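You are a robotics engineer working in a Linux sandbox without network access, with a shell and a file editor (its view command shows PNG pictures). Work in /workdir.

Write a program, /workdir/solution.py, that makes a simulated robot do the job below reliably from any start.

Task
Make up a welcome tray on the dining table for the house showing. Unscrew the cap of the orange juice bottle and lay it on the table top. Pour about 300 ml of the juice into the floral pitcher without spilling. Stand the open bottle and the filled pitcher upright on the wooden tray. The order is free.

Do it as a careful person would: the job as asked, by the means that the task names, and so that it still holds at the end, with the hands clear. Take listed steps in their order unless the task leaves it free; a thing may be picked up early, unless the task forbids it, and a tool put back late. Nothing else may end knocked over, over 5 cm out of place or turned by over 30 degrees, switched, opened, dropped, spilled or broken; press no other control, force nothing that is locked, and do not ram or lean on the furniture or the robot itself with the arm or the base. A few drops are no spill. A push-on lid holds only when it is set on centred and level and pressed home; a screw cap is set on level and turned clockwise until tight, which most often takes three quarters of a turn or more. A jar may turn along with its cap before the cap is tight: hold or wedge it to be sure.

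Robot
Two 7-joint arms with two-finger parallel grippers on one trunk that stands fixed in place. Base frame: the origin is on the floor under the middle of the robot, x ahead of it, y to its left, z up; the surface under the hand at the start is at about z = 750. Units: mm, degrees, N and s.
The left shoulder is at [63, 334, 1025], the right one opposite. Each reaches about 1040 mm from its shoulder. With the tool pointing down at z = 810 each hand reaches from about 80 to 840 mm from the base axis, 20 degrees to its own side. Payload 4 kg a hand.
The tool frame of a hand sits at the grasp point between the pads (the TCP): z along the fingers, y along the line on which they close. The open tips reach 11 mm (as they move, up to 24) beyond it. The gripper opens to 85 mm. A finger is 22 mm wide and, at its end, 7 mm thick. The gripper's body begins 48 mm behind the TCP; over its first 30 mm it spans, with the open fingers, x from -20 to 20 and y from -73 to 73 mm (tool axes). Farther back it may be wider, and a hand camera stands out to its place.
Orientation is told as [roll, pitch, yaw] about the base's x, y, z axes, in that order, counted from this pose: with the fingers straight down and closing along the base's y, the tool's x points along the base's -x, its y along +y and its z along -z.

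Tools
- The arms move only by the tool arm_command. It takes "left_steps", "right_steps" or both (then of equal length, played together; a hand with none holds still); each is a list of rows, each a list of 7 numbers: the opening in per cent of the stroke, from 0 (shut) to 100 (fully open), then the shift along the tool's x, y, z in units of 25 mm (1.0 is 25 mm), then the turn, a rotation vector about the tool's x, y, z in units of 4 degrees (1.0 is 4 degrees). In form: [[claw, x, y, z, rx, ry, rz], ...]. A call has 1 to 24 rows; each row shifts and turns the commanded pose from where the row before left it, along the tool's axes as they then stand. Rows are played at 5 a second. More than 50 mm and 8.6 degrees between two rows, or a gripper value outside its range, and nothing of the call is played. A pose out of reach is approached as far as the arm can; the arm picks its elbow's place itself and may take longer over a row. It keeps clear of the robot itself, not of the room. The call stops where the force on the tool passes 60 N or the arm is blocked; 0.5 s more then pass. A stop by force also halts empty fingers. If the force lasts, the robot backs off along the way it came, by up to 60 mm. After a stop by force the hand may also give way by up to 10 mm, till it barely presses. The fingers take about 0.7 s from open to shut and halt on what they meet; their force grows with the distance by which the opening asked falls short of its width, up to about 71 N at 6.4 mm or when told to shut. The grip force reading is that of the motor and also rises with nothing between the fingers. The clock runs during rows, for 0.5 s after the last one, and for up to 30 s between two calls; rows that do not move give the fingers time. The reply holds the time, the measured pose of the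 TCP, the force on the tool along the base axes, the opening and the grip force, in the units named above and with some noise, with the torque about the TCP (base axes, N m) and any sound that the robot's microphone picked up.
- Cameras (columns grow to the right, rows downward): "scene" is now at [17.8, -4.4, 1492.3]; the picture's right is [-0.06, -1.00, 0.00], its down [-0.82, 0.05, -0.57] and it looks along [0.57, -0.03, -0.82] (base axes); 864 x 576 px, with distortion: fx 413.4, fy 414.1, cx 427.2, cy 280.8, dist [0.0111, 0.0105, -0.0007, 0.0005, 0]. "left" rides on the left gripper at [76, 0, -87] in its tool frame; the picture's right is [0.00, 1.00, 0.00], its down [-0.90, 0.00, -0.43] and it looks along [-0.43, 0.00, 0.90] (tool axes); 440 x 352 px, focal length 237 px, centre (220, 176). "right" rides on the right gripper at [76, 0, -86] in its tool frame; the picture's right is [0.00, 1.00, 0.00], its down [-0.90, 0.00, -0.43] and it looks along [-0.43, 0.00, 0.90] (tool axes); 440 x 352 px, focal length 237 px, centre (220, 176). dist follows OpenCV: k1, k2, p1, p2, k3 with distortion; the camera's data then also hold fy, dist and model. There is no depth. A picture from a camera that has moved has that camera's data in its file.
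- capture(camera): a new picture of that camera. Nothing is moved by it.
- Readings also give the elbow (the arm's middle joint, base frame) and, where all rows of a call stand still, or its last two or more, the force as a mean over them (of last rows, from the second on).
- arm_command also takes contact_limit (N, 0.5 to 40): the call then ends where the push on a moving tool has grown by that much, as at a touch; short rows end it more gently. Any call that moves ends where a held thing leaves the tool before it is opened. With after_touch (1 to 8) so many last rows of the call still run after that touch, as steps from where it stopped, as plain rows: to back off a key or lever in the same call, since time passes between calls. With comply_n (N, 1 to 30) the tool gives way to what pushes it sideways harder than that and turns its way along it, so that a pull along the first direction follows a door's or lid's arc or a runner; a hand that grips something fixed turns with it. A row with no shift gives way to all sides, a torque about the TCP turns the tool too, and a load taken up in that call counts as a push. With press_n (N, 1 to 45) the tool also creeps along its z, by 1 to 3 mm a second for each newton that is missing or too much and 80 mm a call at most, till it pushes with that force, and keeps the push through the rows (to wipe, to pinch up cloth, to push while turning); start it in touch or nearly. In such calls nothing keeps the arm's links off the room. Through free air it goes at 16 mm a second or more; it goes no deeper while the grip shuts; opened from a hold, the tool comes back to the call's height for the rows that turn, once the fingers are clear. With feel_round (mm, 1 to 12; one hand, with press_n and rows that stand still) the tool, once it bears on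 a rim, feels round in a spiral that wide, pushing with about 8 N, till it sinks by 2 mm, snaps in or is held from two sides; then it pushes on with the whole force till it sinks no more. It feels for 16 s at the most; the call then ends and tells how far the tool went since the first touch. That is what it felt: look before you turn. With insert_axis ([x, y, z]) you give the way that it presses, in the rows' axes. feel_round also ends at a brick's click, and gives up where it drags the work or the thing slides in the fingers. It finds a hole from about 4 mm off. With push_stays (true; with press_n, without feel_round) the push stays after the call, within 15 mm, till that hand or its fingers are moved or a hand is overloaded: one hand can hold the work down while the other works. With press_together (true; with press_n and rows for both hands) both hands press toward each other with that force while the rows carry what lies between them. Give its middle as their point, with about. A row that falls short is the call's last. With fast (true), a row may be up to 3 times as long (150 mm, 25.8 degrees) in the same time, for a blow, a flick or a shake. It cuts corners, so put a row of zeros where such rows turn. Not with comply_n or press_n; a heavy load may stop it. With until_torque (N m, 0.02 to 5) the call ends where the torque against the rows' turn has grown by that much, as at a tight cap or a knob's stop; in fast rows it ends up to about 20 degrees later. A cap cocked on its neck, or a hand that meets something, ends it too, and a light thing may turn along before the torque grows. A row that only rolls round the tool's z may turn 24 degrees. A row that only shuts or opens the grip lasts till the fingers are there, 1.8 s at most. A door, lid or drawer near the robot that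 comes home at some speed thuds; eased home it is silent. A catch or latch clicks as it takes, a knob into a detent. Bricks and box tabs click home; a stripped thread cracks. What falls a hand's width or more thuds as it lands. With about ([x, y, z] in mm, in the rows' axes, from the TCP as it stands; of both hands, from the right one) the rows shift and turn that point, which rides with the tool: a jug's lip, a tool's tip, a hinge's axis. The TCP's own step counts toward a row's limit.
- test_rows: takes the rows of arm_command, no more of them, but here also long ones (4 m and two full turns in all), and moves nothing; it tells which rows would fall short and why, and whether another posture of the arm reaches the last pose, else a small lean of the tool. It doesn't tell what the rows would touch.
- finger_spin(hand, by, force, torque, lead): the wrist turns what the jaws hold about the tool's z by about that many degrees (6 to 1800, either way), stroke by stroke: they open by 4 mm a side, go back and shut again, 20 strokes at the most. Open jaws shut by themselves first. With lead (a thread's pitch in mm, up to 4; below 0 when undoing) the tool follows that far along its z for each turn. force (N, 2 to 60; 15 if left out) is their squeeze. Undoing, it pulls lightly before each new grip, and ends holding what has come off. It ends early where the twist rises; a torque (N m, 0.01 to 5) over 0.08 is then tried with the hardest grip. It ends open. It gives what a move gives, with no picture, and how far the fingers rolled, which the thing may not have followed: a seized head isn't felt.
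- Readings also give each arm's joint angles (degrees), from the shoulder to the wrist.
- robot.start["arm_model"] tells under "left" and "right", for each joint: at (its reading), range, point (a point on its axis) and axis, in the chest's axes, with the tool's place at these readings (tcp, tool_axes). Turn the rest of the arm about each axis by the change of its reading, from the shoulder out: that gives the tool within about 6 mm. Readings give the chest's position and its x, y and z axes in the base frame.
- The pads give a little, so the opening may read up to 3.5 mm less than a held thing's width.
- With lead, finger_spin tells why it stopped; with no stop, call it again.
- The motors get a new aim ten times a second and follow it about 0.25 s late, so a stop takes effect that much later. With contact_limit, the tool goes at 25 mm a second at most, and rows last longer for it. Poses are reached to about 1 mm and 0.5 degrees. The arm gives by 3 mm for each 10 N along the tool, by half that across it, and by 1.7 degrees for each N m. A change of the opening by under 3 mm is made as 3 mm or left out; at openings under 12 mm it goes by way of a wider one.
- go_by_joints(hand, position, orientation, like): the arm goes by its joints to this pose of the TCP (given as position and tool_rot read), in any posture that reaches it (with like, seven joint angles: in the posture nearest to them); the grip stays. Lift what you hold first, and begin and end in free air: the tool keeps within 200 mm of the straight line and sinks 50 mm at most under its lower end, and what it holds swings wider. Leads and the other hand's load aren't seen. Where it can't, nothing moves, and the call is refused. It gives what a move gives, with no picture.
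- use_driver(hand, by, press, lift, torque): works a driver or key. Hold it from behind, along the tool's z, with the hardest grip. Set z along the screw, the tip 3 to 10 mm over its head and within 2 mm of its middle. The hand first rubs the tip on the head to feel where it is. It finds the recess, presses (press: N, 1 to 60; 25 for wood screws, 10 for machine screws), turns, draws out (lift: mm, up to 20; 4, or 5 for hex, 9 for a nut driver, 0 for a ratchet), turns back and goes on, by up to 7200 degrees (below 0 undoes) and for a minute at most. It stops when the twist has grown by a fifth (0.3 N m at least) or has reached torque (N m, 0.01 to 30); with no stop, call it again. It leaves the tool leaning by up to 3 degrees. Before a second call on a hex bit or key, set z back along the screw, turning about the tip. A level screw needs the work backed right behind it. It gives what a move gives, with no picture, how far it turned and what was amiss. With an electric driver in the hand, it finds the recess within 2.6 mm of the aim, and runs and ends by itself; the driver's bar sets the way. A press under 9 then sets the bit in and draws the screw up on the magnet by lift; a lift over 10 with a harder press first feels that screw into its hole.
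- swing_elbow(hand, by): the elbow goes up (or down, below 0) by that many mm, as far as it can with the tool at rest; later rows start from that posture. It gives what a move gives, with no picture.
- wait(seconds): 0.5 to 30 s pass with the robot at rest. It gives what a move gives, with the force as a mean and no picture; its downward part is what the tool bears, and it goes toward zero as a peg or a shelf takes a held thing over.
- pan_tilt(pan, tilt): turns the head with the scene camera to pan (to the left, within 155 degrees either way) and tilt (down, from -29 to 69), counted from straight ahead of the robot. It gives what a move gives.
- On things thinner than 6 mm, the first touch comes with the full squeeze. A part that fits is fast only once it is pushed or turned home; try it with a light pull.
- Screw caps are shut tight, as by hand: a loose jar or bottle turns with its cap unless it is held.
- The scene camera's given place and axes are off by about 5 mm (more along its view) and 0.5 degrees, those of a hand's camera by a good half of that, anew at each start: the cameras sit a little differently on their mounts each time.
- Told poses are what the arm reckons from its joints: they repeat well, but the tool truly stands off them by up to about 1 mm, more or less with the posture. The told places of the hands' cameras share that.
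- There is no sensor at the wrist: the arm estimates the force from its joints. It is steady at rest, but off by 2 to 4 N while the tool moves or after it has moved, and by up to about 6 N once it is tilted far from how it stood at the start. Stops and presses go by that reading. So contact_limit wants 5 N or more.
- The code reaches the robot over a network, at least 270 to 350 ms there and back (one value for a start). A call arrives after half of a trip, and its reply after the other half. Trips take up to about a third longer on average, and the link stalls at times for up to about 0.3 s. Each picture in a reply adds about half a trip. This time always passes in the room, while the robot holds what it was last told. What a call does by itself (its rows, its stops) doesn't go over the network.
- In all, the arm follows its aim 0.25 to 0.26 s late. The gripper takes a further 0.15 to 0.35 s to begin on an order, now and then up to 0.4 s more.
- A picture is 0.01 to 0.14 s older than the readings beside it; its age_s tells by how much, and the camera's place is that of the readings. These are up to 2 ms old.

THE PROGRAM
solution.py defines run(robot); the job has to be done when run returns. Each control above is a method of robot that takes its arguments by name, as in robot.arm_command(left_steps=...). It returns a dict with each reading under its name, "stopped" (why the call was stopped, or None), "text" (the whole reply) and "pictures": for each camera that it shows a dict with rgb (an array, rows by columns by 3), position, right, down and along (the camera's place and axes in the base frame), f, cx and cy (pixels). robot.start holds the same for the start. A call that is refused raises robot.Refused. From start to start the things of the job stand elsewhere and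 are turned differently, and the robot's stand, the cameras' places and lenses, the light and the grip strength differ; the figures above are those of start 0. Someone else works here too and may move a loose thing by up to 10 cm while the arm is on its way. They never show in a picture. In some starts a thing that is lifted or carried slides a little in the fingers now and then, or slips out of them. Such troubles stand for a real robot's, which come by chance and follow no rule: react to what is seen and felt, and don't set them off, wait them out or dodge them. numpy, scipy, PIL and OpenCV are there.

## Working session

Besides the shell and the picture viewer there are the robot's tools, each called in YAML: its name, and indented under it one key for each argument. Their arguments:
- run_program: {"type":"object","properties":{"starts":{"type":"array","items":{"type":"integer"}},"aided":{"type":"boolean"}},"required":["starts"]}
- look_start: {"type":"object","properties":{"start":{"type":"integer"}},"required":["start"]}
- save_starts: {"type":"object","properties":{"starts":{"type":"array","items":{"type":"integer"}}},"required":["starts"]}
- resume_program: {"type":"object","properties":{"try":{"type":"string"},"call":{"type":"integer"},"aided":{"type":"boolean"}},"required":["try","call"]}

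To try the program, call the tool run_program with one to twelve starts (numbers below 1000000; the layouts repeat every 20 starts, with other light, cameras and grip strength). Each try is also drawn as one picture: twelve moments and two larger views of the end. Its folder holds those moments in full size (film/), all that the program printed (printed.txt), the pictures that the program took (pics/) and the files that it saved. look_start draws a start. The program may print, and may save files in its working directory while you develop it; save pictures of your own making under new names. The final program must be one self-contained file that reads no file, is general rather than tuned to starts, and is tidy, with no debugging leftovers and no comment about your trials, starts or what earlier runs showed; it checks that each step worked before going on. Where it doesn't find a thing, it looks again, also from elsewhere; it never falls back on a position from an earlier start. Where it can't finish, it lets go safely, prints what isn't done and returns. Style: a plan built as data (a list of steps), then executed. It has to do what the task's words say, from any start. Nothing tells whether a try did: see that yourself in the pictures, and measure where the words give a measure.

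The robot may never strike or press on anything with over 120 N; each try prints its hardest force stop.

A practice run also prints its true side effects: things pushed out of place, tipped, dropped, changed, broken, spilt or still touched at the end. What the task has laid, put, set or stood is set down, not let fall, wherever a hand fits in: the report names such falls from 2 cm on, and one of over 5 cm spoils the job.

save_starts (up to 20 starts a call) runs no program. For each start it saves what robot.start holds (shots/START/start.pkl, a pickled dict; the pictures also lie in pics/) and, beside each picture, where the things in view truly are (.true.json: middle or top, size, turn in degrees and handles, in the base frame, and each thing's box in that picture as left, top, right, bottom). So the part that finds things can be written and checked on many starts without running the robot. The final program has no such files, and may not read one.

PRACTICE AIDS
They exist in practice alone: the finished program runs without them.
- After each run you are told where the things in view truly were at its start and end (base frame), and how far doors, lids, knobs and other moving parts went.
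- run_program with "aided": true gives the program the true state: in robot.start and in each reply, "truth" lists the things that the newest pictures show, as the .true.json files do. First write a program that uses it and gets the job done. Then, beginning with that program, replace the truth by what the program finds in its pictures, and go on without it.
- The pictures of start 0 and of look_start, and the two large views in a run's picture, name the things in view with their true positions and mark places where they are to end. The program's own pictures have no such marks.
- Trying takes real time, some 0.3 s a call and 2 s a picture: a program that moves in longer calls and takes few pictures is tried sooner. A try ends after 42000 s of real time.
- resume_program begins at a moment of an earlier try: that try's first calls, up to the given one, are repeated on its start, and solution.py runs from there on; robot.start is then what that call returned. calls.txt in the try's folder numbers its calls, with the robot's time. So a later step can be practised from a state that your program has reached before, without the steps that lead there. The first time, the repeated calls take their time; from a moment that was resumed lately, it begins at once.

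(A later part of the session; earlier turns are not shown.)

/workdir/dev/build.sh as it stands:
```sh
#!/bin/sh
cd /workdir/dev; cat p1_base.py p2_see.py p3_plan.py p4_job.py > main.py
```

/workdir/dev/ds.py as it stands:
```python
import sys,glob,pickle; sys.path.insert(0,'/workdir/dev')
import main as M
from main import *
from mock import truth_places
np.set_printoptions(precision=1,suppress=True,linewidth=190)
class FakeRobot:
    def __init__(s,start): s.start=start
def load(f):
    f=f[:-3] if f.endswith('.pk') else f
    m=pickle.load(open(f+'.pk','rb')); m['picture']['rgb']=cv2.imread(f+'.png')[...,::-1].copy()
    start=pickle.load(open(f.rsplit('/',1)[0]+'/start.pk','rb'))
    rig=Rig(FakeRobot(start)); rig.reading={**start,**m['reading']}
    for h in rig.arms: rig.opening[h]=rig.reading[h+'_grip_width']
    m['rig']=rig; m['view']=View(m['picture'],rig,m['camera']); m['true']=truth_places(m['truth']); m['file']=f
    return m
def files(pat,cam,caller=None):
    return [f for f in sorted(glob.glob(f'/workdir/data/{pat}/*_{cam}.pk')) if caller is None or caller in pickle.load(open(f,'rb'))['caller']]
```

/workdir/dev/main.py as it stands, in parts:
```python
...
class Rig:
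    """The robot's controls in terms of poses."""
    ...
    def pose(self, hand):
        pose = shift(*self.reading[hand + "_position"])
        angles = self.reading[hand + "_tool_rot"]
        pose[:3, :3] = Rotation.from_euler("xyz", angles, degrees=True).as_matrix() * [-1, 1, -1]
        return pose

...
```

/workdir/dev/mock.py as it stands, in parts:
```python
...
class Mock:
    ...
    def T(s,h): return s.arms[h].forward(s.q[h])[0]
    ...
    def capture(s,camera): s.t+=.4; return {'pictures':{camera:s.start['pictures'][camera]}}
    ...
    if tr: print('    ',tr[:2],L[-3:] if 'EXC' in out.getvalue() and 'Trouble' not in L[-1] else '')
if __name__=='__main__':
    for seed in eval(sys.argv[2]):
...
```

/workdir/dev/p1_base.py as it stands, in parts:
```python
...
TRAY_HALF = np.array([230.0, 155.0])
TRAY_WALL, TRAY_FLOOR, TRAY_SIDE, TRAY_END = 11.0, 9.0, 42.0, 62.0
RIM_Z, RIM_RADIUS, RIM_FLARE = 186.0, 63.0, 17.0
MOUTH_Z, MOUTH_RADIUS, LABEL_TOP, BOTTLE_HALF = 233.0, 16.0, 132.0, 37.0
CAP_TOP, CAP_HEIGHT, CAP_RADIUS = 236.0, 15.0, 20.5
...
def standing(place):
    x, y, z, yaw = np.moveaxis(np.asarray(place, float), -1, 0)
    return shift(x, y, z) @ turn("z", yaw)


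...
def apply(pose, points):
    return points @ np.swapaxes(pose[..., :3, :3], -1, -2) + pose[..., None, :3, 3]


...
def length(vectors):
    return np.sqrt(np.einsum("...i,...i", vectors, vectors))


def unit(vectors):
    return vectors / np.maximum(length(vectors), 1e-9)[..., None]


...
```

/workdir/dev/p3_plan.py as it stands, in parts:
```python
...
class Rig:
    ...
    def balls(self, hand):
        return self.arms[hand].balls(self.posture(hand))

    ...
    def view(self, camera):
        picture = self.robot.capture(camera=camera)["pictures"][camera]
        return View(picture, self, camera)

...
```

View /workdir/v/p.png

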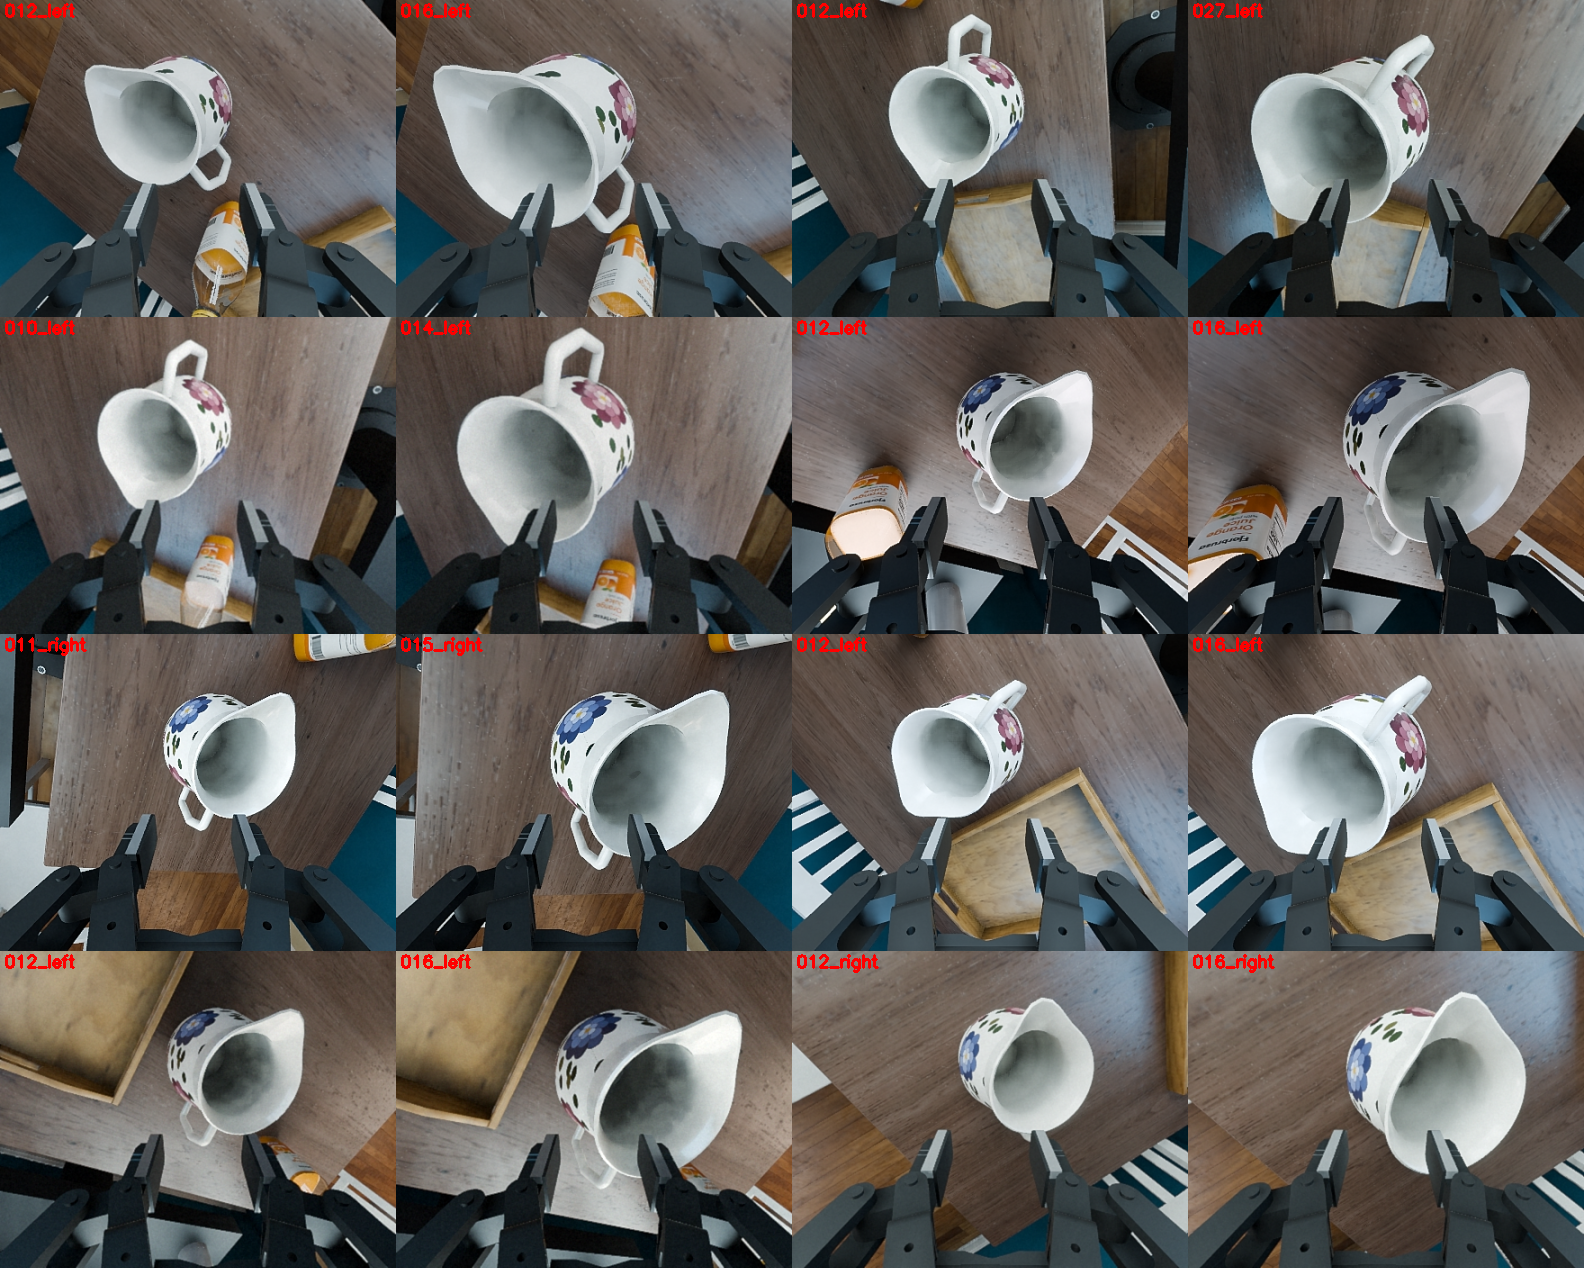

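View /workdir/v/b.png

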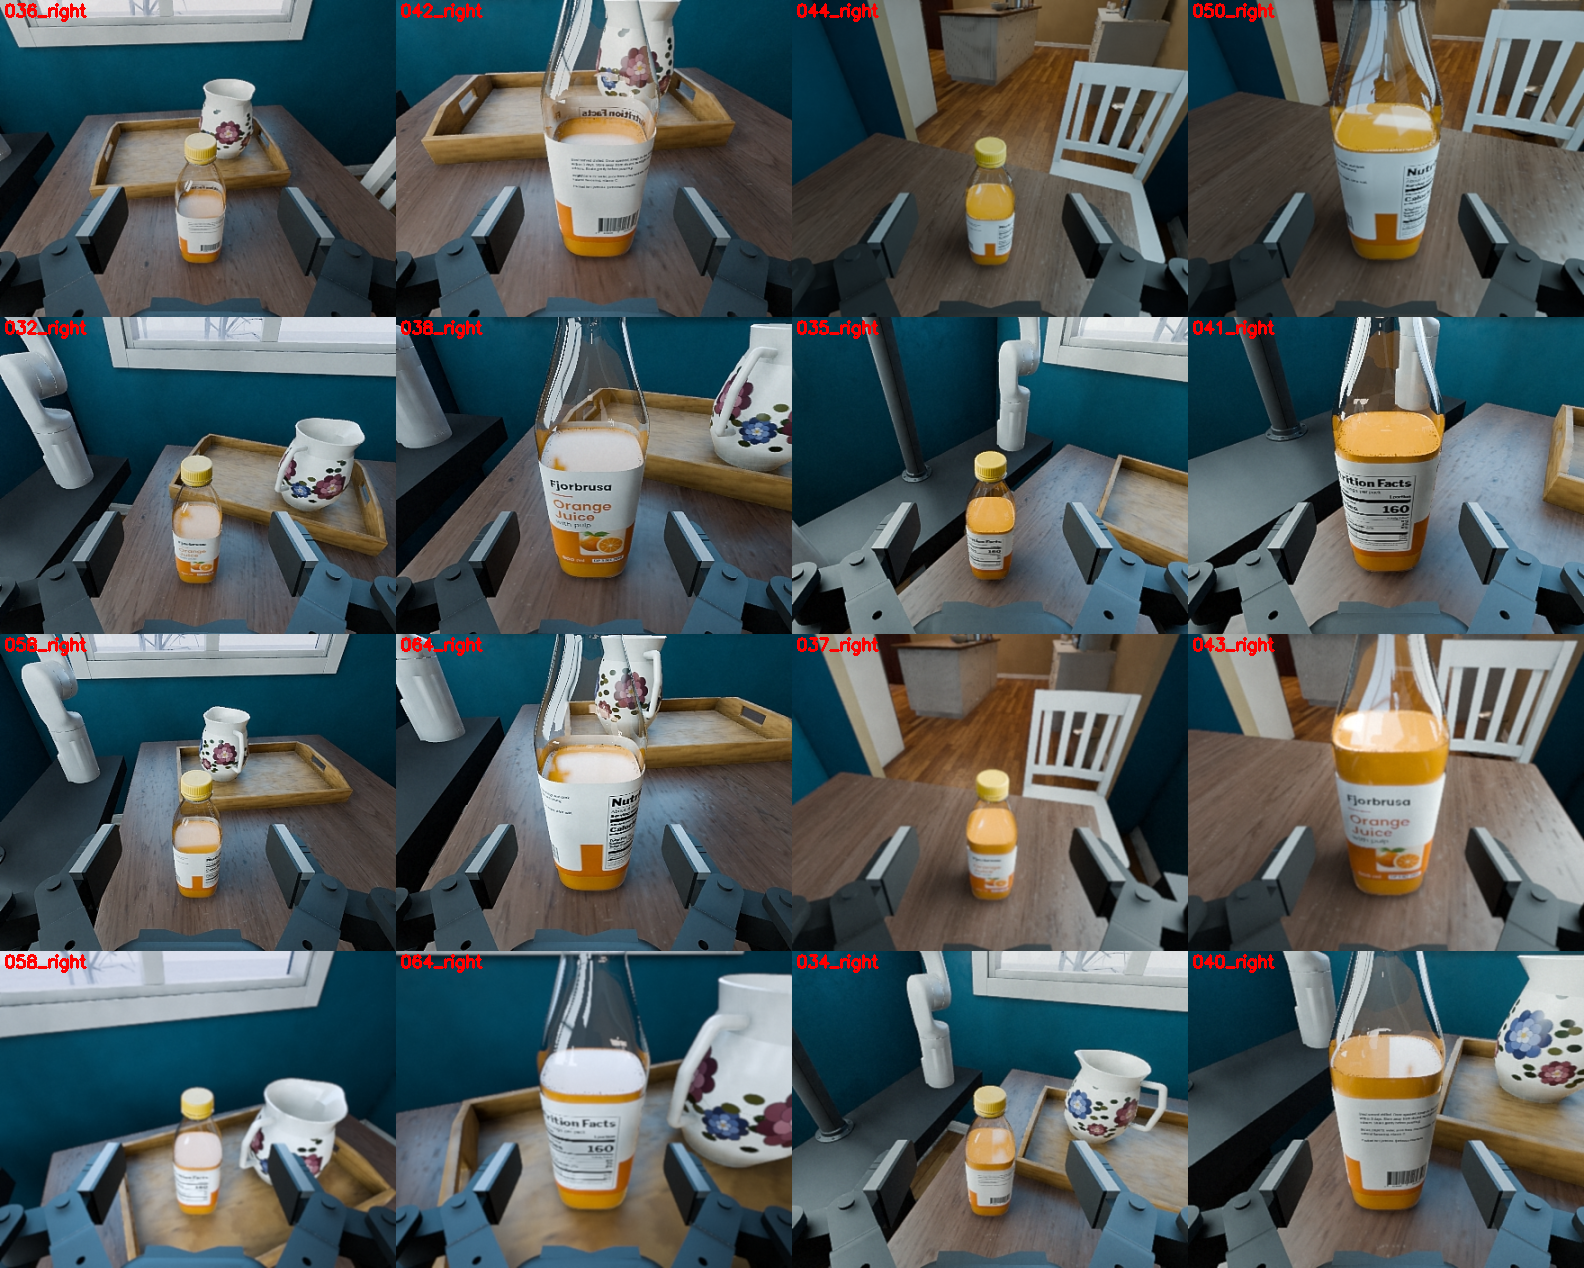

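View /workdir/v/c.png

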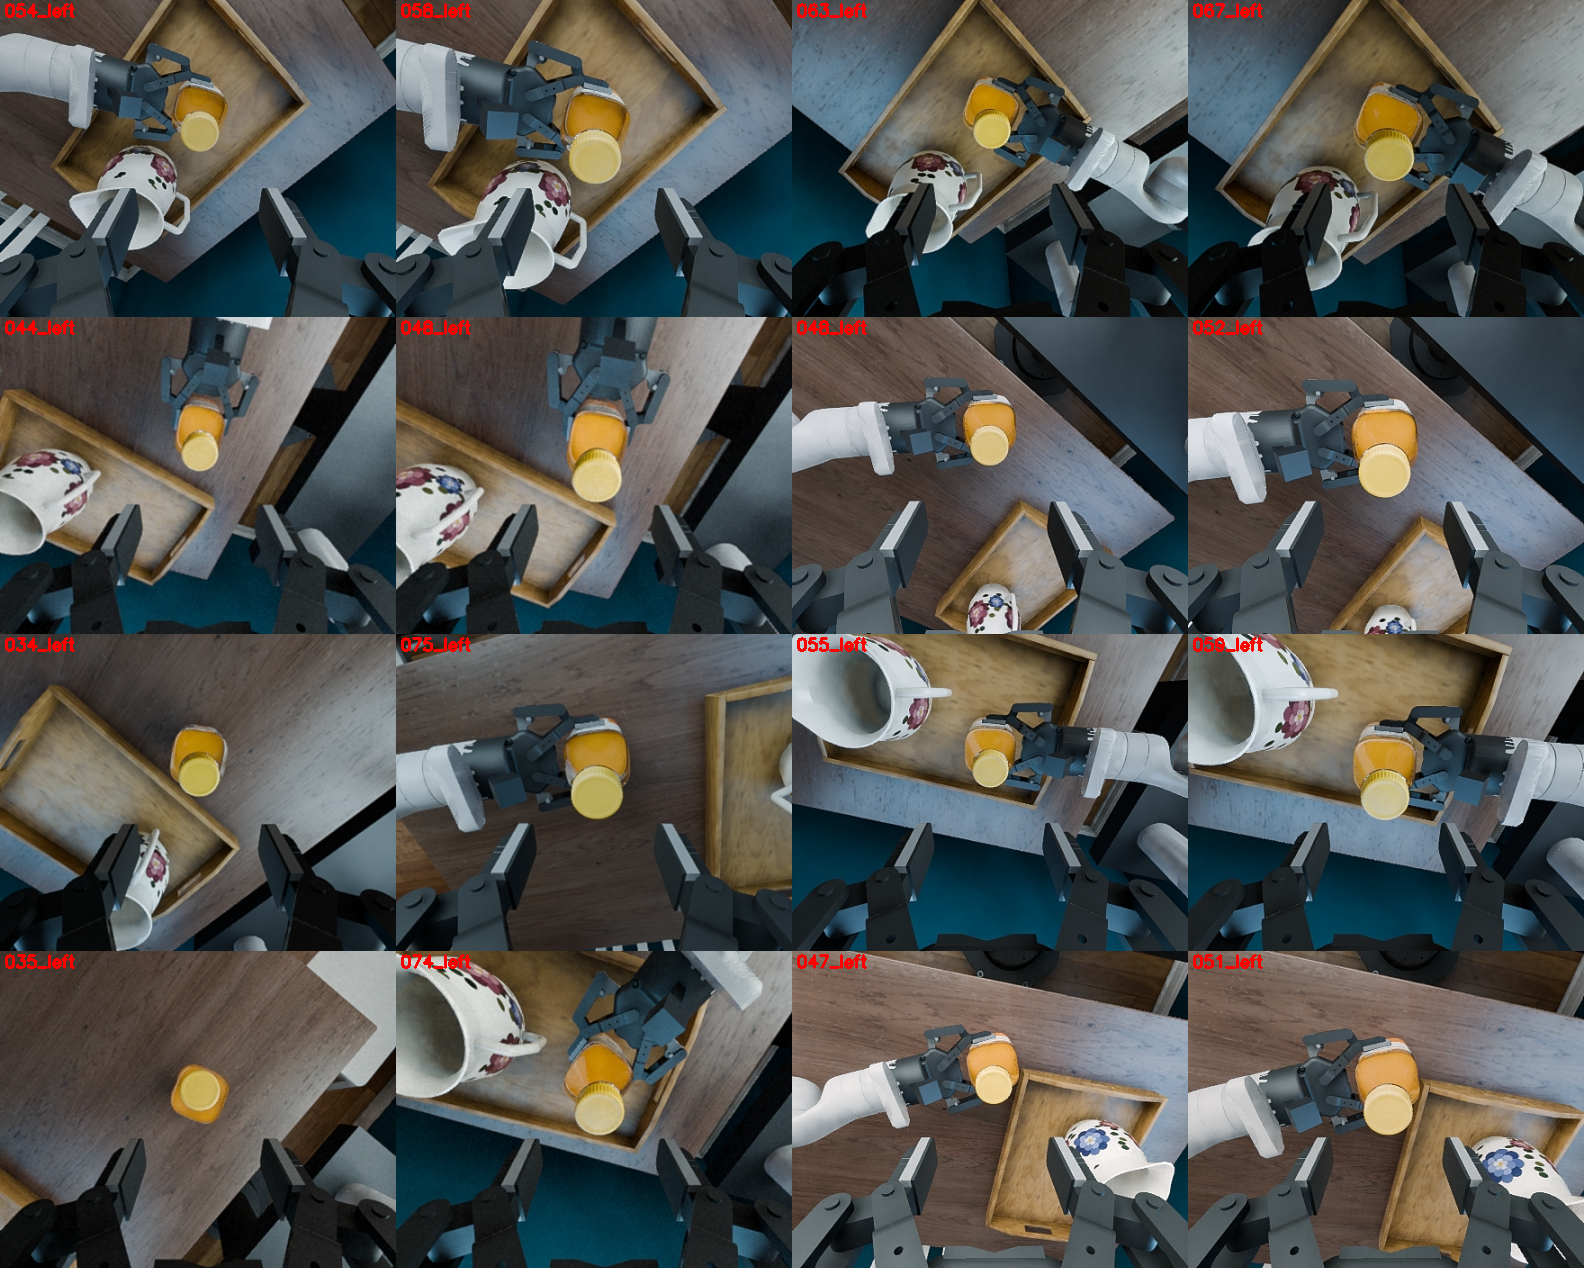

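```bash
cd /workdir/dev; cat > p2_see.py <<'E'


# ---------------------------------------------------------------- seeing

def ring(z, half, rounding=None, middle=0.0, count=32):
    """A level circle, or a square with rounded corners."""
    angles = 2 * np.pi * (np.arange(count) + 0.5) / count
    outward, rounding = np.column_stack([np.cos(angles), np.sin(angles)]), rounding or half
    return np.column_stack([outward * rounding + np.sign(outward) * (half - rounding) + [middle, 0], np.full(count, z)])


def mirrored(*corners):
    return np.concatenate([np.array(corners, float) * [x, y, 1] for x in (-1, 1) for y in (-1, 1)])


def rod(first, second, radius):
    ball = unit(mirrored(*[(x, y, z) for x in (0, 1) for y in (0, 1) for z in (-1, 0, 1)]))
    return np.concatenate([ball * radius + [x, 0, z] for x, z in (first, second)])


# Each thing as convex parts, given by points; a part may hide those that follow it.
HANDLE = [(57, 163), (97, 163), (111, 123), (108, 65), (70, 60)]
BOTTLE_BODY = [[ring(200, 18), ring(165, 33, 22), ring(148, 37, 20), ring(LABEL_TOP, BOTTLE_HALF, 20)],
               [ring(LABEL_TOP, BOTTLE_HALF, 20), ring(10, BOTTLE_HALF, 20), ring(1, 32, 16)]]
PARTS = {
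    "tray": [[mirrored((*TRAY_HALF, 0), (*TRAY_HALF, TRAY_SIDE), (TRAY_HALF[0], 60, TRAY_END))]],
    "pitcher": [[ring(RIM_Z - 1, RIM_RADIUS), ring(RIM_Z - 1, 15, middle=-68)],
                [ring(z, radius) for z, radius in ((150, 58), (110, 68), (72, 73), (40, 66), (2, 48))]]
    + [[rod(first, second, 6)] for first, second in zip(HANDLE, HANDLE[1:])],
    "bottle": [[ring(CAP_TOP, CAP_RADIUS), ring(CAP_TOP - CAP_HEIGHT - 4, CAP_RADIUS)]] + BOTTLE_BODY,
    "open bottle": [[ring(CAP_TOP - CAP_HEIGHT - 2, CAP_RADIUS - 1)]] + BOTTLE_BODY,
    "cap": [[ring(CAP_HEIGHT, CAP_RADIUS), ring(0, CAP_RADIUS)]],
}
PARTS = {name: [np.concatenate(part) for part in parts] for name, parts in PARTS.items()}
SYMMETRY = {"tray": 180, "pitcher": 360, "bottle": 90, "cap": 10}


class View:
    """A picture with its camera, and the balls that may hide things from it."""

    def __init__(self, picture, blockers):
        self.position = np.array(picture["position"], float)
        self.axes = np.array([picture["right"], picture["down"], picture["along"]], float)
        self.focal = np.array([picture["f"], picture.get("fy", picture["f"])])
        self.centre = np.array([picture["cx"], picture["cy"]]) - 0.5
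        self.distortion = picture.get("dist", np.zeros(5))
        self.blockers = blockers[(blockers[:, :3] - self.position) @ self.axes[2] > blockers[:, 3] + 20]
        self.logs = cv2.GaussianBlur(np.log(np.asarray(picture["rgb"], np.float32) + 15), (0, 0), 0.8)
        across, down = (cv2.Sobel(self.logs, -1, dx, 1 - dx, scale=1 / 8) for dx in (1, 0))
        xx, xy, yy = (product.sum(-1) for product in (across * across, across * down, down * down))
        # Colour edges as vectors at twice their normal's angle, nearly of length one where the edge is clear.
        self.edges = np.dstack([xx - yy, 2 * xy]) / (xx + yy + EDGE ** 2)[..., None]

    def project(self, points):
        local = (points - self.position) @ self.axes.T
        x, y = np.moveaxis(local[..., :2] / np.maximum(local[..., 2:], 5), -1, 0)
        k1, k2, p1, p2, k3 = self.distortion
        square = np.minimum(x * x + y * y, 3)
        gain = 1 + square * (k1 + square * (k2 + square * k3))
        bent = x * gain + 2 * p1 * x * y + p2 * (square + 2 * x * x), y * gain + p1 * (square + 2 * y * y) + 2 * p2 * x * y
        return (np.stack(bent, -1) * self.focal + self.centre).astype(np.float32)

    def sample(self, image, points):
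        """The image's values at rows of points."""
        return cv2.remap(image, self.project(points), None, cv2.INTER_LINEAR)

    def shows(self, points):
        pixels, rays = self.project(points), points - self.position
        offsets = self.blockers[:, :3] - self.position
        along = unit(rays) @ offsets.T
        blocked = (length(offsets) ** 2 - along ** 2 < self.blockers[:, 3] ** 2) & (along < length(rays)[:, None])
        return ((pixels > 3) & (pixels < np.array(self.logs.shape[1::-1]) - 4)).all(1) & ~blocked.any(1)

    def outline(self, parts, place, count):
        """Points along a thing's outline, and the edge vectors to be expected there."""
        corners = [apply(standing(place), part) for part in parts]
        loops = [part[cv2.convexHull(self.project(part), returnPoints=False)[:, 0]] for part in corners]
        hulls = [self.project(loop) for loop in loops]
        spacing = sum(cv2.arcLength(hull, True) for hull in hulls) / count
        points, edges = [], []
        for k, (loop, hull) in enumerate(zip(loops, hulls)):
            sides = np.roll(hull, -1, 0) - hull
            ends = np.r_[0, np.cumsum(length(sides))]
            side, share = np.divmod(np.interp(np.arange(0, ends[-1], spacing), ends, np.arange(len(ends))), 1)
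            side = side.astype(int) % len(loop)
            on = loop[side] + (np.roll(loop, -1, 0) - loop)[side] * share[:, None]
            bare = np.ones(len(on), bool)
            for other in hulls[:k]:
                bare &= [cv2.pointPolygonTest(other, pixel, True) < -1 for pixel in self.project(on).tolist()]
            x, y = unit(sides[side]).T
            points.append(on[bare])
            edges.append(np.column_stack([y * y - x * x, -2 * x * y])[bare])
        return np.concatenate(points), np.concatenate(edges)

    def fit(self, parts, place, reach, swing):
        """The place within reach and swing where the outline best meets the edges, its score and its share in view."""
        scale = self.focal[0] / length(place[:3] + [0, 0, 100] - self.position)
        for _ in range(4):
            field = cv2.GaussianBlur(self.edges, (0, 0), max(scale * reach / 12, 0.7))
            steps = np.linspace(-reach, reach, 13)
            offsets = np.stack(np.meshgrid(steps, steps, 0), -1).reshape(-1, 1, 3)
            best = (-1, place, 0)
            for yaw in place[3] + np.linspace(-swing, swing, 2 * max(int(swing / 15), 3) + 1):
                points, edges = self.outline(parts, np.r_[place[:3], yaw], 200)
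                shown = self.shows(points)
                scores = (self.sample(field, points + offsets) * edges)[:, shown].sum((1, 2)) / max(shown.sum(), 40)
                if scores.max() > best[0]:
                    best = scores.max(), np.r_[place[:3] + offsets[scores.argmax(), 0], yaw], shown.mean()
            place, reach, swing = best[1], reach / 2.5, min(swing / 2, 18)
        return best


EDGE = 0.08
REMAINING = np.array([(62, 70, 75, 79, 83.1, 87.1, 90, 93, 96), (870, 783, 699, 583, 446, 314, 213, 125, 60)], float)
E
python3 - <<'E'
import re
s=open('p3_plan.py').read()
s=s.replace('''        picture = self.robot.capture(camera=camera)["pictures"][camera]
        return View(picture, self, camera)''','''        picture = self.robot.capture(camera=camera)["pictures"][camera]
        return View(picture, np.concatenate([self.balls(hand) for hand in self.arms]))''')
open('p3_plan.py','w').write(s)
s=open('ds.py').read()
s=s.replace("View(m['picture'],rig,m['camera'])","View(m['picture'],np.concatenate([rig.balls(h) for h in rig.arms]))")
s+='''
def kind(m):
    if m['camera']=='scene': return 'scene'
    if not m['asks']: return 'dose'
    if 'pour' in m['caller']: return 'watch'
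    return 'rim' if m['asks'][0][0]=='pitcher' else 'side' if abs(m['picture']['along'][2])<.72 else 'top'
def overlay(m,name,place,zoom=3,size=420,parts=None):
    v=m['view']; pts,e=v.outline(parts or PARTS[name],place,200); px=v.project(pts); sh=v.shows(pts)
    c=(px.min(0)+px.max(0))/2; zoom=(size-30)/np.ptp(px,axis=0).max()
    A=np.array([[zoom,0,size/2-zoom*c[0]],[0,zoom,size/2-zoom*c[1]]])
    im=cv2.warpAffine(m['picture']['rgb'][...,::-1],A,(size,size),flags=cv2.INTER_CUBIC).copy()
    for p,s in zip(px@A[:,:2].T+A[:,2],sh): cv2.circle(im,tuple(int(round(x)) for x in p),1,(0,255,0) if s else (0,0,255),-1)
    cv2.putText(im,m['file'].split('start')[-1],(2,12),0,0.45,(0,255,255),1)
    return im
def sheet(ims,cols,out='/workdir/v/a.png'):
    while len(ims)%cols: ims.append(ims[0]*0)
    cv2.imwrite(out,np.vstack([np.hstack(ims[k:k+cols]) for k in range(0,len(ims),cols)]))
'''
open('ds.py','w').write(s)
E
./build.sh; cat > t4.py <<'E'
from ds import *
import time
ims=[];seen=Counter()
for f in sorted(glob.glob('/workdir/data/010*/*_*.pk')):
    m=pickle.load(open(f,'rb')); k=kind(m)
    if k=='dose': continue
    for name,_ in m['asks']:
        seen[k,name]+=1
        if seen[k,name] not in ((3,12,18,27) if k in('side','rim') else (2,5) if k=='watch' else (1,9)): continue
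        m=load(f); t=time.time(); key='open bottle' if name=='bottle' and not m['capped'] else name
        sc,p,sh=m['view'].fit(PARTS[key],m['true'][name],24,12)
        print(k,name,f[-18:],p-m['true'][name],round(sc,2),round(sh,2),round(time.time()-t,2))
        ims.append(overlay(m,key,p,size=360))
sheet(ims,5)
E
python3 t4.py
```

```text
scene tray tart1/006_scene.pk [-23.3 -10.7   0.    0. ] 0.54 1.0 0.08
scene pitcher tart1/006_scene.pk [-5. -4.  0.  1.] 0.64 1.0 0.11
scene bottle tart1/006_scene.pk [-13.6  -5.3   0.    1.5] 0.73 1.0 0.08
rim pitcher start1/016_left.pk [-4.3  1.8  0.  -4. ] 0.4 0.95 0.1
side bottle tart1/040_right.pk [ 5.   2.7  0.  -4. ] 0.48 0.71 0.08
top bottle start1/054_left.pk [-0.9 -2.1  0.   2.5] 0.59 0.91 0.07
scene tray tart2/075_scene.pk [-1.8 -2.   0.  -1. ] 0.65 0.74 0.08
scene pitcher tart2/075_scene.pk [ 0.6 -1.6  0.  -0.5] 0.66 1.0 0.1
watch pitcher start2/092_left.pk [ 1.6 -5.2  0.  -1. ] 0.56 1.0 0.08
scene bottle tart4/027_scene.pk [-1.6  2.   0.  -1. ] 0.78 1.0 0.08
side bottle tart4/038_right.pk [-0.5  3.9  0.  -3.5] 0.47 0.71 0.08
top bottle start4/048_left.pk [0.  0.6 0.  6.5] 0.54 0.95 0.07
rim pitcher start5/012_left.pk [ 1.4  0.4  0.  -1. ] 0.53 1.0 0.1
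side bottle tart6/060_right.pk [-1.   4.6  0.  -1. ] 0.49 0.83 0.09
watch pitcher start6/101_left.pk [ 2.8 -0.9  0.  -2. ] 0.43 1.0 0.08
rim pitcher start7/012_left.pk [ 0.5  2.   0.  -1. ] 0.59 1.0 0.09
side bottle tart8/062_right.pk [ 2.7  7.6  0.  -0.5] 0.54 0.71 0.08
```

View /workdir/v/a.png

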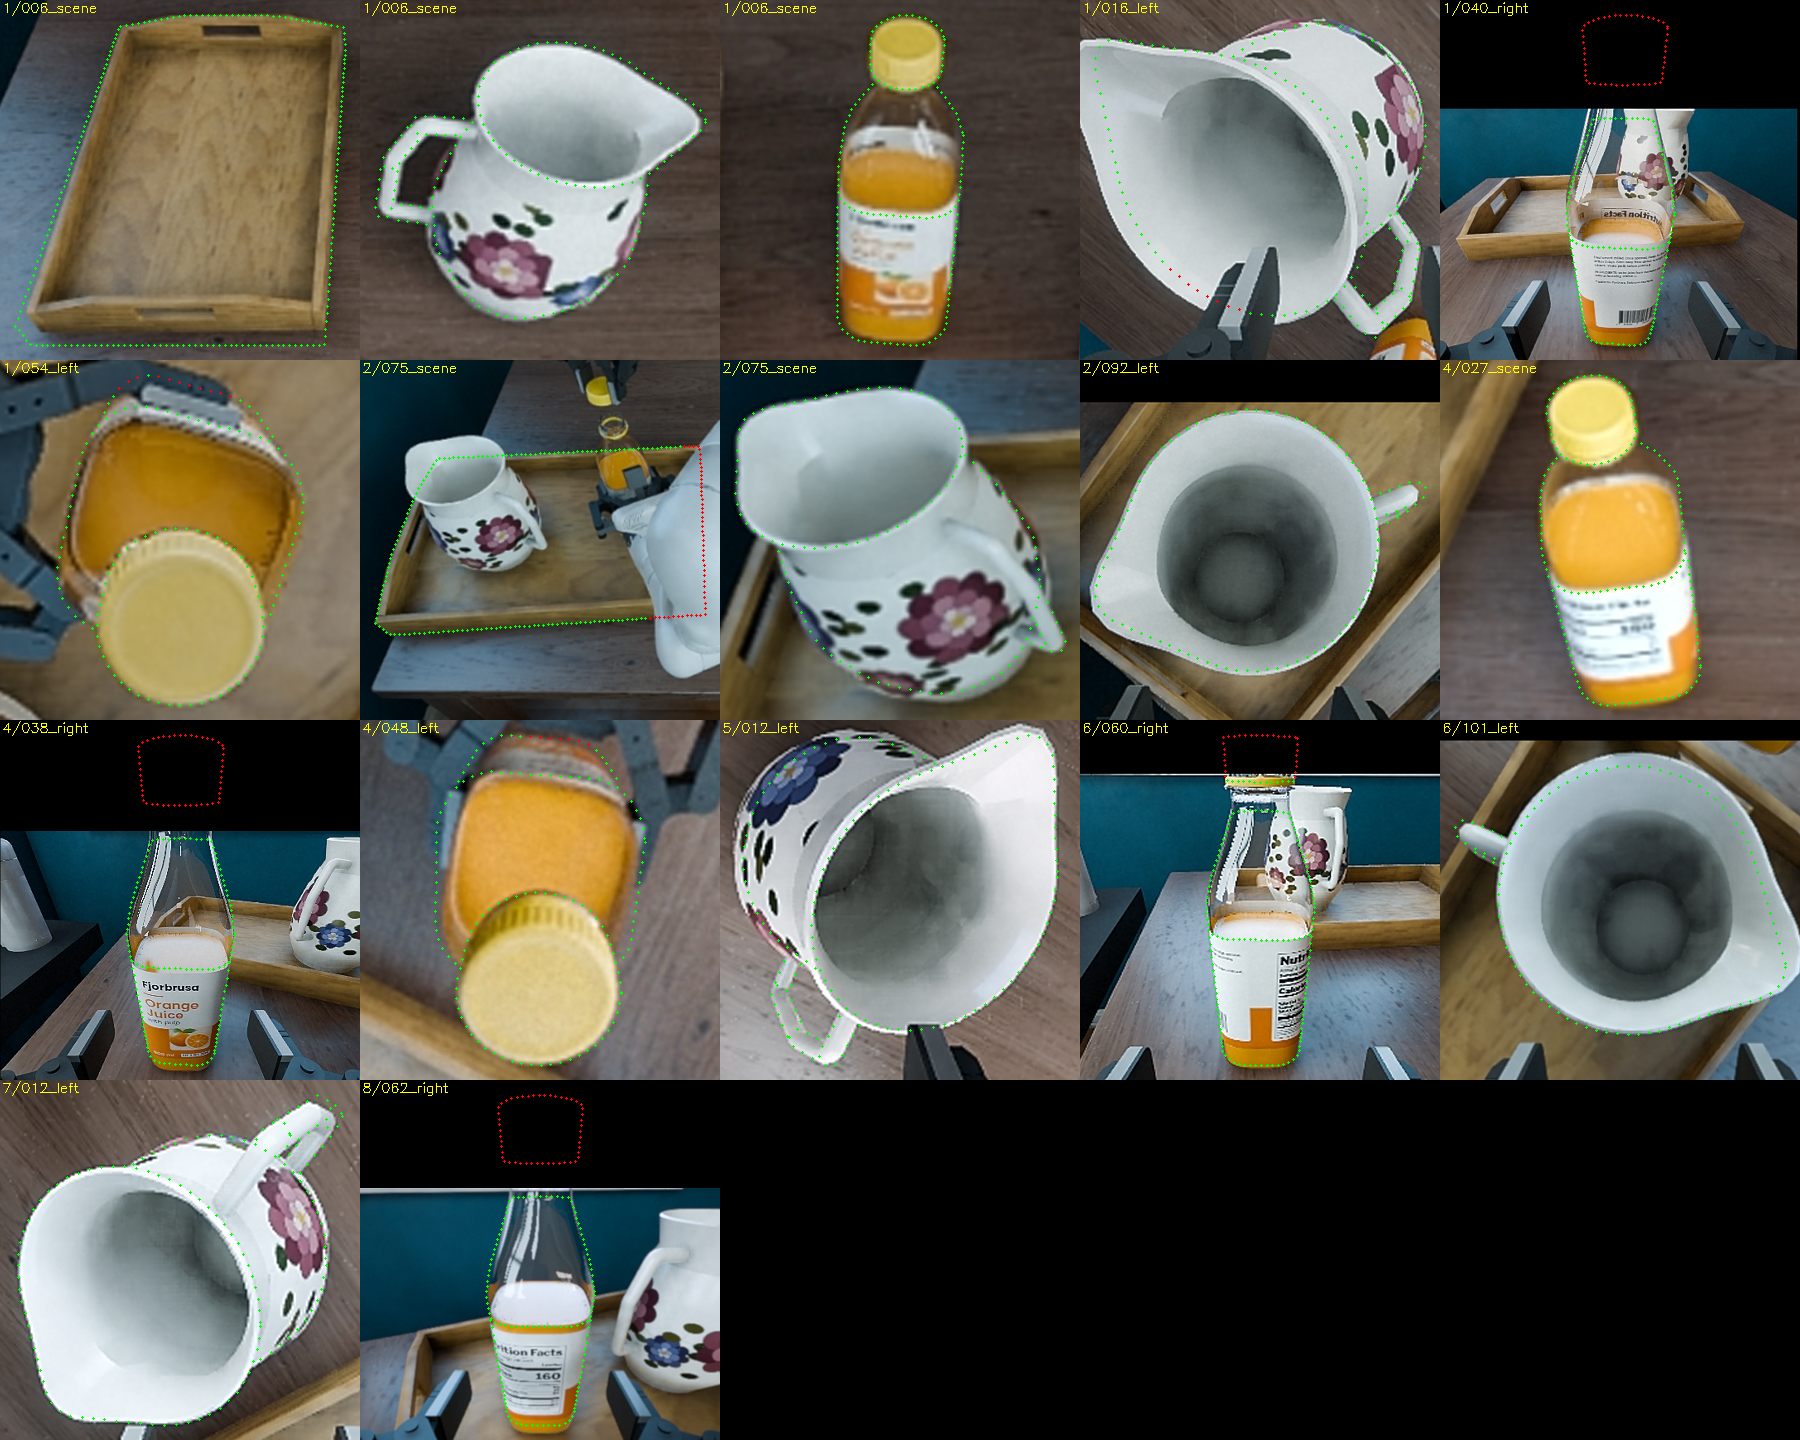

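```bash
cd /workdir/dev; python3 - <<'E'
from ds import *
import json
for k in range(20):
    t={x['name']:x for x in json.load(open(f'/workdir/shots/{k}/pics/000_scene.true.json'))['things']}
    print(k,[(n[:4],x['size'],x['foot_top_z']) for n,x in t.items() if n in('wooden tray','floral pitcher','orange juice bottle')])
m=load('/workdir/data/010_start1/016_left.pk'); print({k:v for k,v in m['picture'].items() if k!='rgb'})
print(m['truth']['floral pitcher'])
for s in (1,2,4,5,6,7,8,9):
    print(s,[(round(pickle.load(open(files(f'010_start{s}',c)[0],'rb'))['picture']['f'],1)) for c in ('left','right','scene')])
E
```

```text
0 [('oran', [74.0, 74.0, 233.0], [750.0, 983.0]), ('flor', [200.0, 146.0, 186.0], [750.0, 936.0]), ('wood', [460.0, 310.0, 62.0], [750.0, 812.0])]
1 [('oran', [74.0, 74.0, 233.0], [750.0, 983.0]), ('flor', [200.0, 146.0, 186.0], [750.0, 936.0]), ('wood', [460.0, 310.0, 62.0], [750.0, 812.0])]
2 [('oran', [74.0, 74.0, 233.0], [750.0, 983.0]), ('flor', [200.0, 146.0, 186.0], [750.0, 936.0]), ('wood', [460.0, 310.0, 62.0], [750.0, 812.0])]
3 [('oran', [74.0, 74.0, 233.0], [750.0, 983.0]), ('flor', [200.0, 146.0, 186.0], [750.0, 936.0]), ('wood', [460.0, 310.0, 62.0], [750.0, 812.0])]
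4 [('oran', [74.0, 74.0, 233.0], [750.0, 983.0]), ('flor', [200.0, 146.0, 186.0], [750.0, 936.0]), ('wood', [460.0, 310.0, 62.0], [750.0, 812.0])]
5 [('oran', [74.0, 74.0, 233.0], [750.0, 983.0]), ('flor', [200.0, 146.0, 186.0], [750.0, 936.0]), ('wood', [460.0, 310.0, 62.0], [750.0, 812.0])]
6 [('oran', [74.0, 74.0, 233.0], [750.0, 983.0]), ('flor', [200.0, 146.0, 186.0], [750.0, 936.0]), ('wood', [460.0, 310.0, 62.0], [750.0, 812.0])]
7 [('oran', [74.0, 74.0, 233.0], [750.0, 983.0]), ('flor', [200.0, 146.0, 186.0], [750.0, 936.0]), ('wood', [460.0, 310.0, 62.0], [750.0, 812.0])]
8 [('oran', [74.0, 74.0, 233.0], [750.0, 983.0]), ('flor', [200.0, 146.0, 186.0], [750.0, 936.0]), ('wood', [460.0, 310.0, 62.0], [750.0, 812.0])]
9 [('oran', [74.0, 74.0, 233.0], [750.0, 983.0]), ('flor', [200.0, 146.0, 186.0], [750.0, 936.0]), ('wood', [460.0, 310.0, 62.0], [750.0, 812.0])]
10 [('oran', [74.0, 74.0, 233.0], [750.0, 983.0]), ('flor', [200.0, 146.0, 186.0], [750.0, 936.0]), ('wood', [460.0, 310.0, 62.0], [750.0, 812.0])]
11 [('oran', [74.0, 74.0, 233.0], [750.0, 983.0]), ('flor', [200.0, 146.0, 186.0], [750.0, 936.0]), ('wood', [460.0, 310.0, 62.0], [750.0, 812.0])]
12 [('oran', [74.0, 74.0, 233.0], [750.0, 983.0]), ('flor', [200.0, 146.0, 186.0], [750.0, 936.0]), ('wood', [460.0, 310.0, 62.0], [750.0, 812.0])]
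13 [('oran', [74.0, 74.0, 233.0], [750.0, 983.0]), ('flor', [200.0, 146.0, 186.0], [750.0, 936.0]), ('wood', [460.0, 310.0, 62.0], [750.0, 812.0])]
14 [('oran', [74.0, 74.0, 233.0], [750.0, 983.0]), ('flor', [200.0, 146.0, 186.0], [750.0, 936.0]), ('wood', [460.0, 310.0, 62.0], [750.0, 812.0])]
15 [('oran', [74.0, 74.0, 233.0], [750.0, 983.0]), ('flor', [200.0, 146.0, 186.0], [750.0, 936.0]), ('wood', [460.0, 310.0, 62.0], [750.0, 812.0])]
16 [('oran', [74.0, 74.0, 233.0], [750.0, 983.0]), ('flor', [200.0, 146.0, 186.0], [750.0, 936.0]), ('wood', [460.0, 310.0, 62.0], [750.0, 812.0])]
17 [('oran', [74.0, 74.0, 233.0], [750.0, 983.0]), ('flor', [200.0, 146.0, 186.0], [750.0, 936.0]), ('wood', [460.0, 310.0, 62.0], [750.0, 812.0])]
18 [('oran', [74.0, 74.0, 233.0], [750.0, 983.0]), ('flor', [200.0, 146.0, 186.0], [750.0, 936.0]), ('wood', [460.0, 310.0, 62.0], [750.0, 812.0])]
19 [('oran', [74.0, 74.0, 233.0], [750.0, 983.0]), ('flor', [200.0, 146.0, 186.0], [750.0, 936.0]), ('wood', [460.0, 310.0, 62.0], [750.0, 812.0])]
{'position': array([ 395.5, -230.3, 1064.9]), 'right': array([-0.6,  0.7, -0.3]), 'down': array([0.6, 0.7, 0.4]), 'along': array([ 0.5,  0.1, -0.9]), 'f': 237.3, 'cx': 220.0, 'cy': 176.0, 'age_s': 0.028}
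{'name': 'floral pitcher', 'centre': [519.0, -238.0, 843.0], 'size': [200.0, 146.0, 186.0], 'yaw': 85.0, 'tilt': 0, 'foot_top_z': [750.0, 936.0]}
1 [237.3, 237.3, 385.9]
2 [237.3, 237.3, 425.6]
4 [237.3, 237.3, 439.5]
5 [237.3, 237.3, 378.6]
6 [237.3, 237.3, 423.4]
7 [237.3, 237.3, 331.1]
8 [237.3, 237.3, 407.9]
9 [237.3, 237.3, 364.9]
```

```bash
cd /workdir/dev; cat > ba.py <<'E'
# per start and camera: mount error from the true places
from ds import *
from scipy.optimize import minimize
import copy
def moved(v,base,x):
    v.position=base[0]+x[:3]@base[1]; v.axes=Rotation.from_rotvec(x[3:6],degrees=True).as_matrix()@base[1]
def calibrate(items,prior):
    x=np.zeros(6); rng=np.random.default_rng(0); C=np.diag(prior**2)
    for it,blur in enumerate((6,5,4,3,2,2,1.5,1,1,1)):
        X=rng.multivariate_normal(x,C,500); S=np.zeros(500); n=0
        for m,key,place in items:
            v=m['view']; moved(v,m['base'],x); pts,e=v.outline(PARTS[key],place,150); sh=v.shows(pts); pts,e=pts[sh],e[sh]
            moved(v,m['base'],np.zeros(6)); F=cv2.GaussianBlur(v.edges,(0,0),blur*(0.6 if m['camera']=='scene' else 1))
            loc=(pts-v.position)@v.axes.T; R=Rotation.from_rotvec(X[:,3:],degrees=True).as_matrix()
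            P=((loc-X[:,None,:3])@np.swapaxes(R,1,2))@v.axes+v.position
            S+=(v.sample(F,P)*e).sum((1,2)); n+=len(pts)
        top=X[np.argsort(-S)[:30]]; x=top.mean(0); C=1.5*np.cov(top.T)+np.diag((prior*0.03)**2)
    return x,S.max()/n
if __name__=='__main__':
  out={}
  for d in sorted(glob.glob('/workdir/data/010*')):
    for cam in ('left','right','scene'):
        items=[]
        for f in sorted(glob.glob(f'{d}/*_{cam}.pk')):
            m=load(f); m['base']=(m['view'].position.copy(),m['view'].axes.copy())
            if kind(m)=='dose': continue
            held=[v[0] for v in m['held'].values()]
            for n,tn in (('tray','wooden tray'),('pitcher','floral pitcher'),('bottle','orange juice bottle')):
                if tn in m['fresh'] and (n not in held or kind(m)=='top'):
                    key='open bottle' if n=='bottle' and not m['capped'] else n
                    pts,e=m['view'].outline(PARTS[key],m['true'][n],100)
                    if ((pts-m['view'].position)@m['view'].axes[2]).min()>40 and m['view'].shows(pts).mean()>0.55: items.append((m,key,m['true'][n]))
        x,s=calibrate(items,np.array([6,6,20,.6,.6,.6]) if cam=='scene' else np.array([3,3,7,.4,.4,.4])); out[d,cam]=x
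        print(d[-6:],cam,len(items),x[:3],np.round(x[3:]*10),round(s,2),flush=True)
  pickle.dump(out,open('/workdir/v/mounts.pk','wb'))
E
python3 ba.py
```

```text
start1 left 15 [ 1.  -1.   7.9] [ 1. -0. -2.] 0.5
start1 right 12 [-2.5  3.9  1.3] [3. 4. 2.] 0.45
start1 scene 13 [ -9.5   1.1 -12.1] [-5. -2. -4.] 0.68
start2 left 18 [-1.7  3.5  3.1] [-2. -3.  3.] 0.51
start2 right 4 [-0.9  2.  -4.9] [-4. -1. -1.] 0.6
start2 scene 18 [-0.3  6.9  4.2] [-7.  2.  5.] 0.72
start4 left 13 [ 0.1  0.1 -0.3] [-3.  0.  3.] 0.53
start4 right 10 [ 0.6 -0.2 -5.3] [-2. -1. -3.] 0.5
start4 scene 12 [-1.9  2.8 -2.2] [-3. -3.  1.] 0.7
start5 left 9 [2.  2.7 6.5] [-1. -0.  1.] 0.53
start5 right 4 [-2.1  8.1 -6.5] [-5. -2.  1.] 0.63
start5 scene 13 [-1.6 -3.3  3.4] [ 1. -2. -2.] 0.72
start6 left 12 [-0.8  0.5  1. ] [-7. -1.  0.] 0.55
start6 right 15 [ 1.4 -0.3 -4.2] [ 3. -1.  0.] 0.48
start6 scene 15 [ 2.1 -1.  -3.4] [-4. -2. -2.] 0.71
start7 left 10 [ 1.5 -1.5 -5.8] [-2. -0.  2.] 0.51
start7 right 4 [-2.3  3.  -0.2] [-3.  3.  4.] 0.57
start7 scene 12 [ -6.    7.3 -16.2] [-3.  4. -4.] 0.69
start8 left 15 [-3.5 -4.8 -2. ] [10. -2.  4.] 0.5
start8 right 7 [ 1.4  0.5 -4.7] [3. 4. 4.] 0.55
start8 scene 16 [ 3.   2.2 -1.5] [-3. -2.  4.] 0.7
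start9 left 7 [ 0.4  1.8 -3.9] [-7.  1.  3.] 0.6
start9 right 9 [-1.6  2.6  1.2] [1. 0. 2.] 0.53
start9 scene 13 [2.5 5.7 6.2] [ 2. -0. -3.] 0.69
```

```bash
cd /workdir/dev; python3 - <<'E'
from ds import *
ims=[]
for f in ['/workdir/data/010_start1/036_right.png','/workdir/shots/1/pics/000_left.png','/workdir/shots/7/pics/000_right.png','/workdir/shots/8/pics/000_left.png']:
    im=cv2.imread(f)[190:352]; im=(255*(im/255.)**0.6).astype(np.uint8)
    ims.append(cv2.resize(im,None,fx=2,fy=2,interpolation=cv2.INTER_CUBIC))
acc=np.mean([cv2.imread(f'/workdir/shots/{k}/pics/000_{c}.png')[190:352] for k in range(20) for c in('left','right')],0)
ims.append(cv2.resize((255*(acc/255.)**0.6).astype(np.uint8),None,fx=2,fy=2,interpolation=cv2.INTER_CUBIC))
im=cv2.imread('/workdir/data/010_start1/036_right.png')[200:281,50:270]; ims.append(cv2.resize((255*(im/255.)**0.6).astype(np.uint8),None,fx=4,fy=4,interpolation=cv2.INTER_CUBIC))
sheet(ims,2)
for k in range(6):
    s=pickle.load(open(f'/workdir/shots/{k}/start.pkl','rb')); rig=Rig(FakeRobot(s))
    for h in('left','right'):
        p=s['pictures'][h]; T=np.linalg.inv(rig.pose(h)); print(h,apply(T,np.array([p['position']]))[0],np.round(T[:3,:3]@p['along']*100,1),s[h+'_grip_width'],end=' | ')
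    print()
E
```

```text
left [ 76.6  -1.4 -87.8] [-43.1  -0.1  90.3] 85.3 | right [ 76.5   0.8 -85.5] [-43.   -0.1  90.3] 85.3 | 
left [ 76.3  -1.1 -87.9] [-43.    0.1  90.3] 85.1 | right [ 76.3   0.9 -86.8] [-43.    0.   90.3] 85.1 | 
left [ 76.2  -1.3 -88.1] [-43.2   0.   90.2] 85.1 | right [ 76.6   0.7 -86.8] [-43.2   0.   90.2] 85.1 | 
left [ 76.4  -1.3 -88. ] [-43.1   0.   90.2] 85.1 | right [ 76.4   0.8 -86.6] [-43.    0.1  90.3] 85.1 | 
left [ 76.2  -1.3 -87.7] [-43.2   0.1  90.2] 85.1 | right [ 76.3   0.7 -86.9] [-43.1   0.   90.2] 85.1 | 
left [ 76.5  -1.3 -87.9] [-43.    0.2  90.3] 85.3 | right [ 77.8   0.7 -86.5] [-43.    0.1  90.3] 85.3 | 
```

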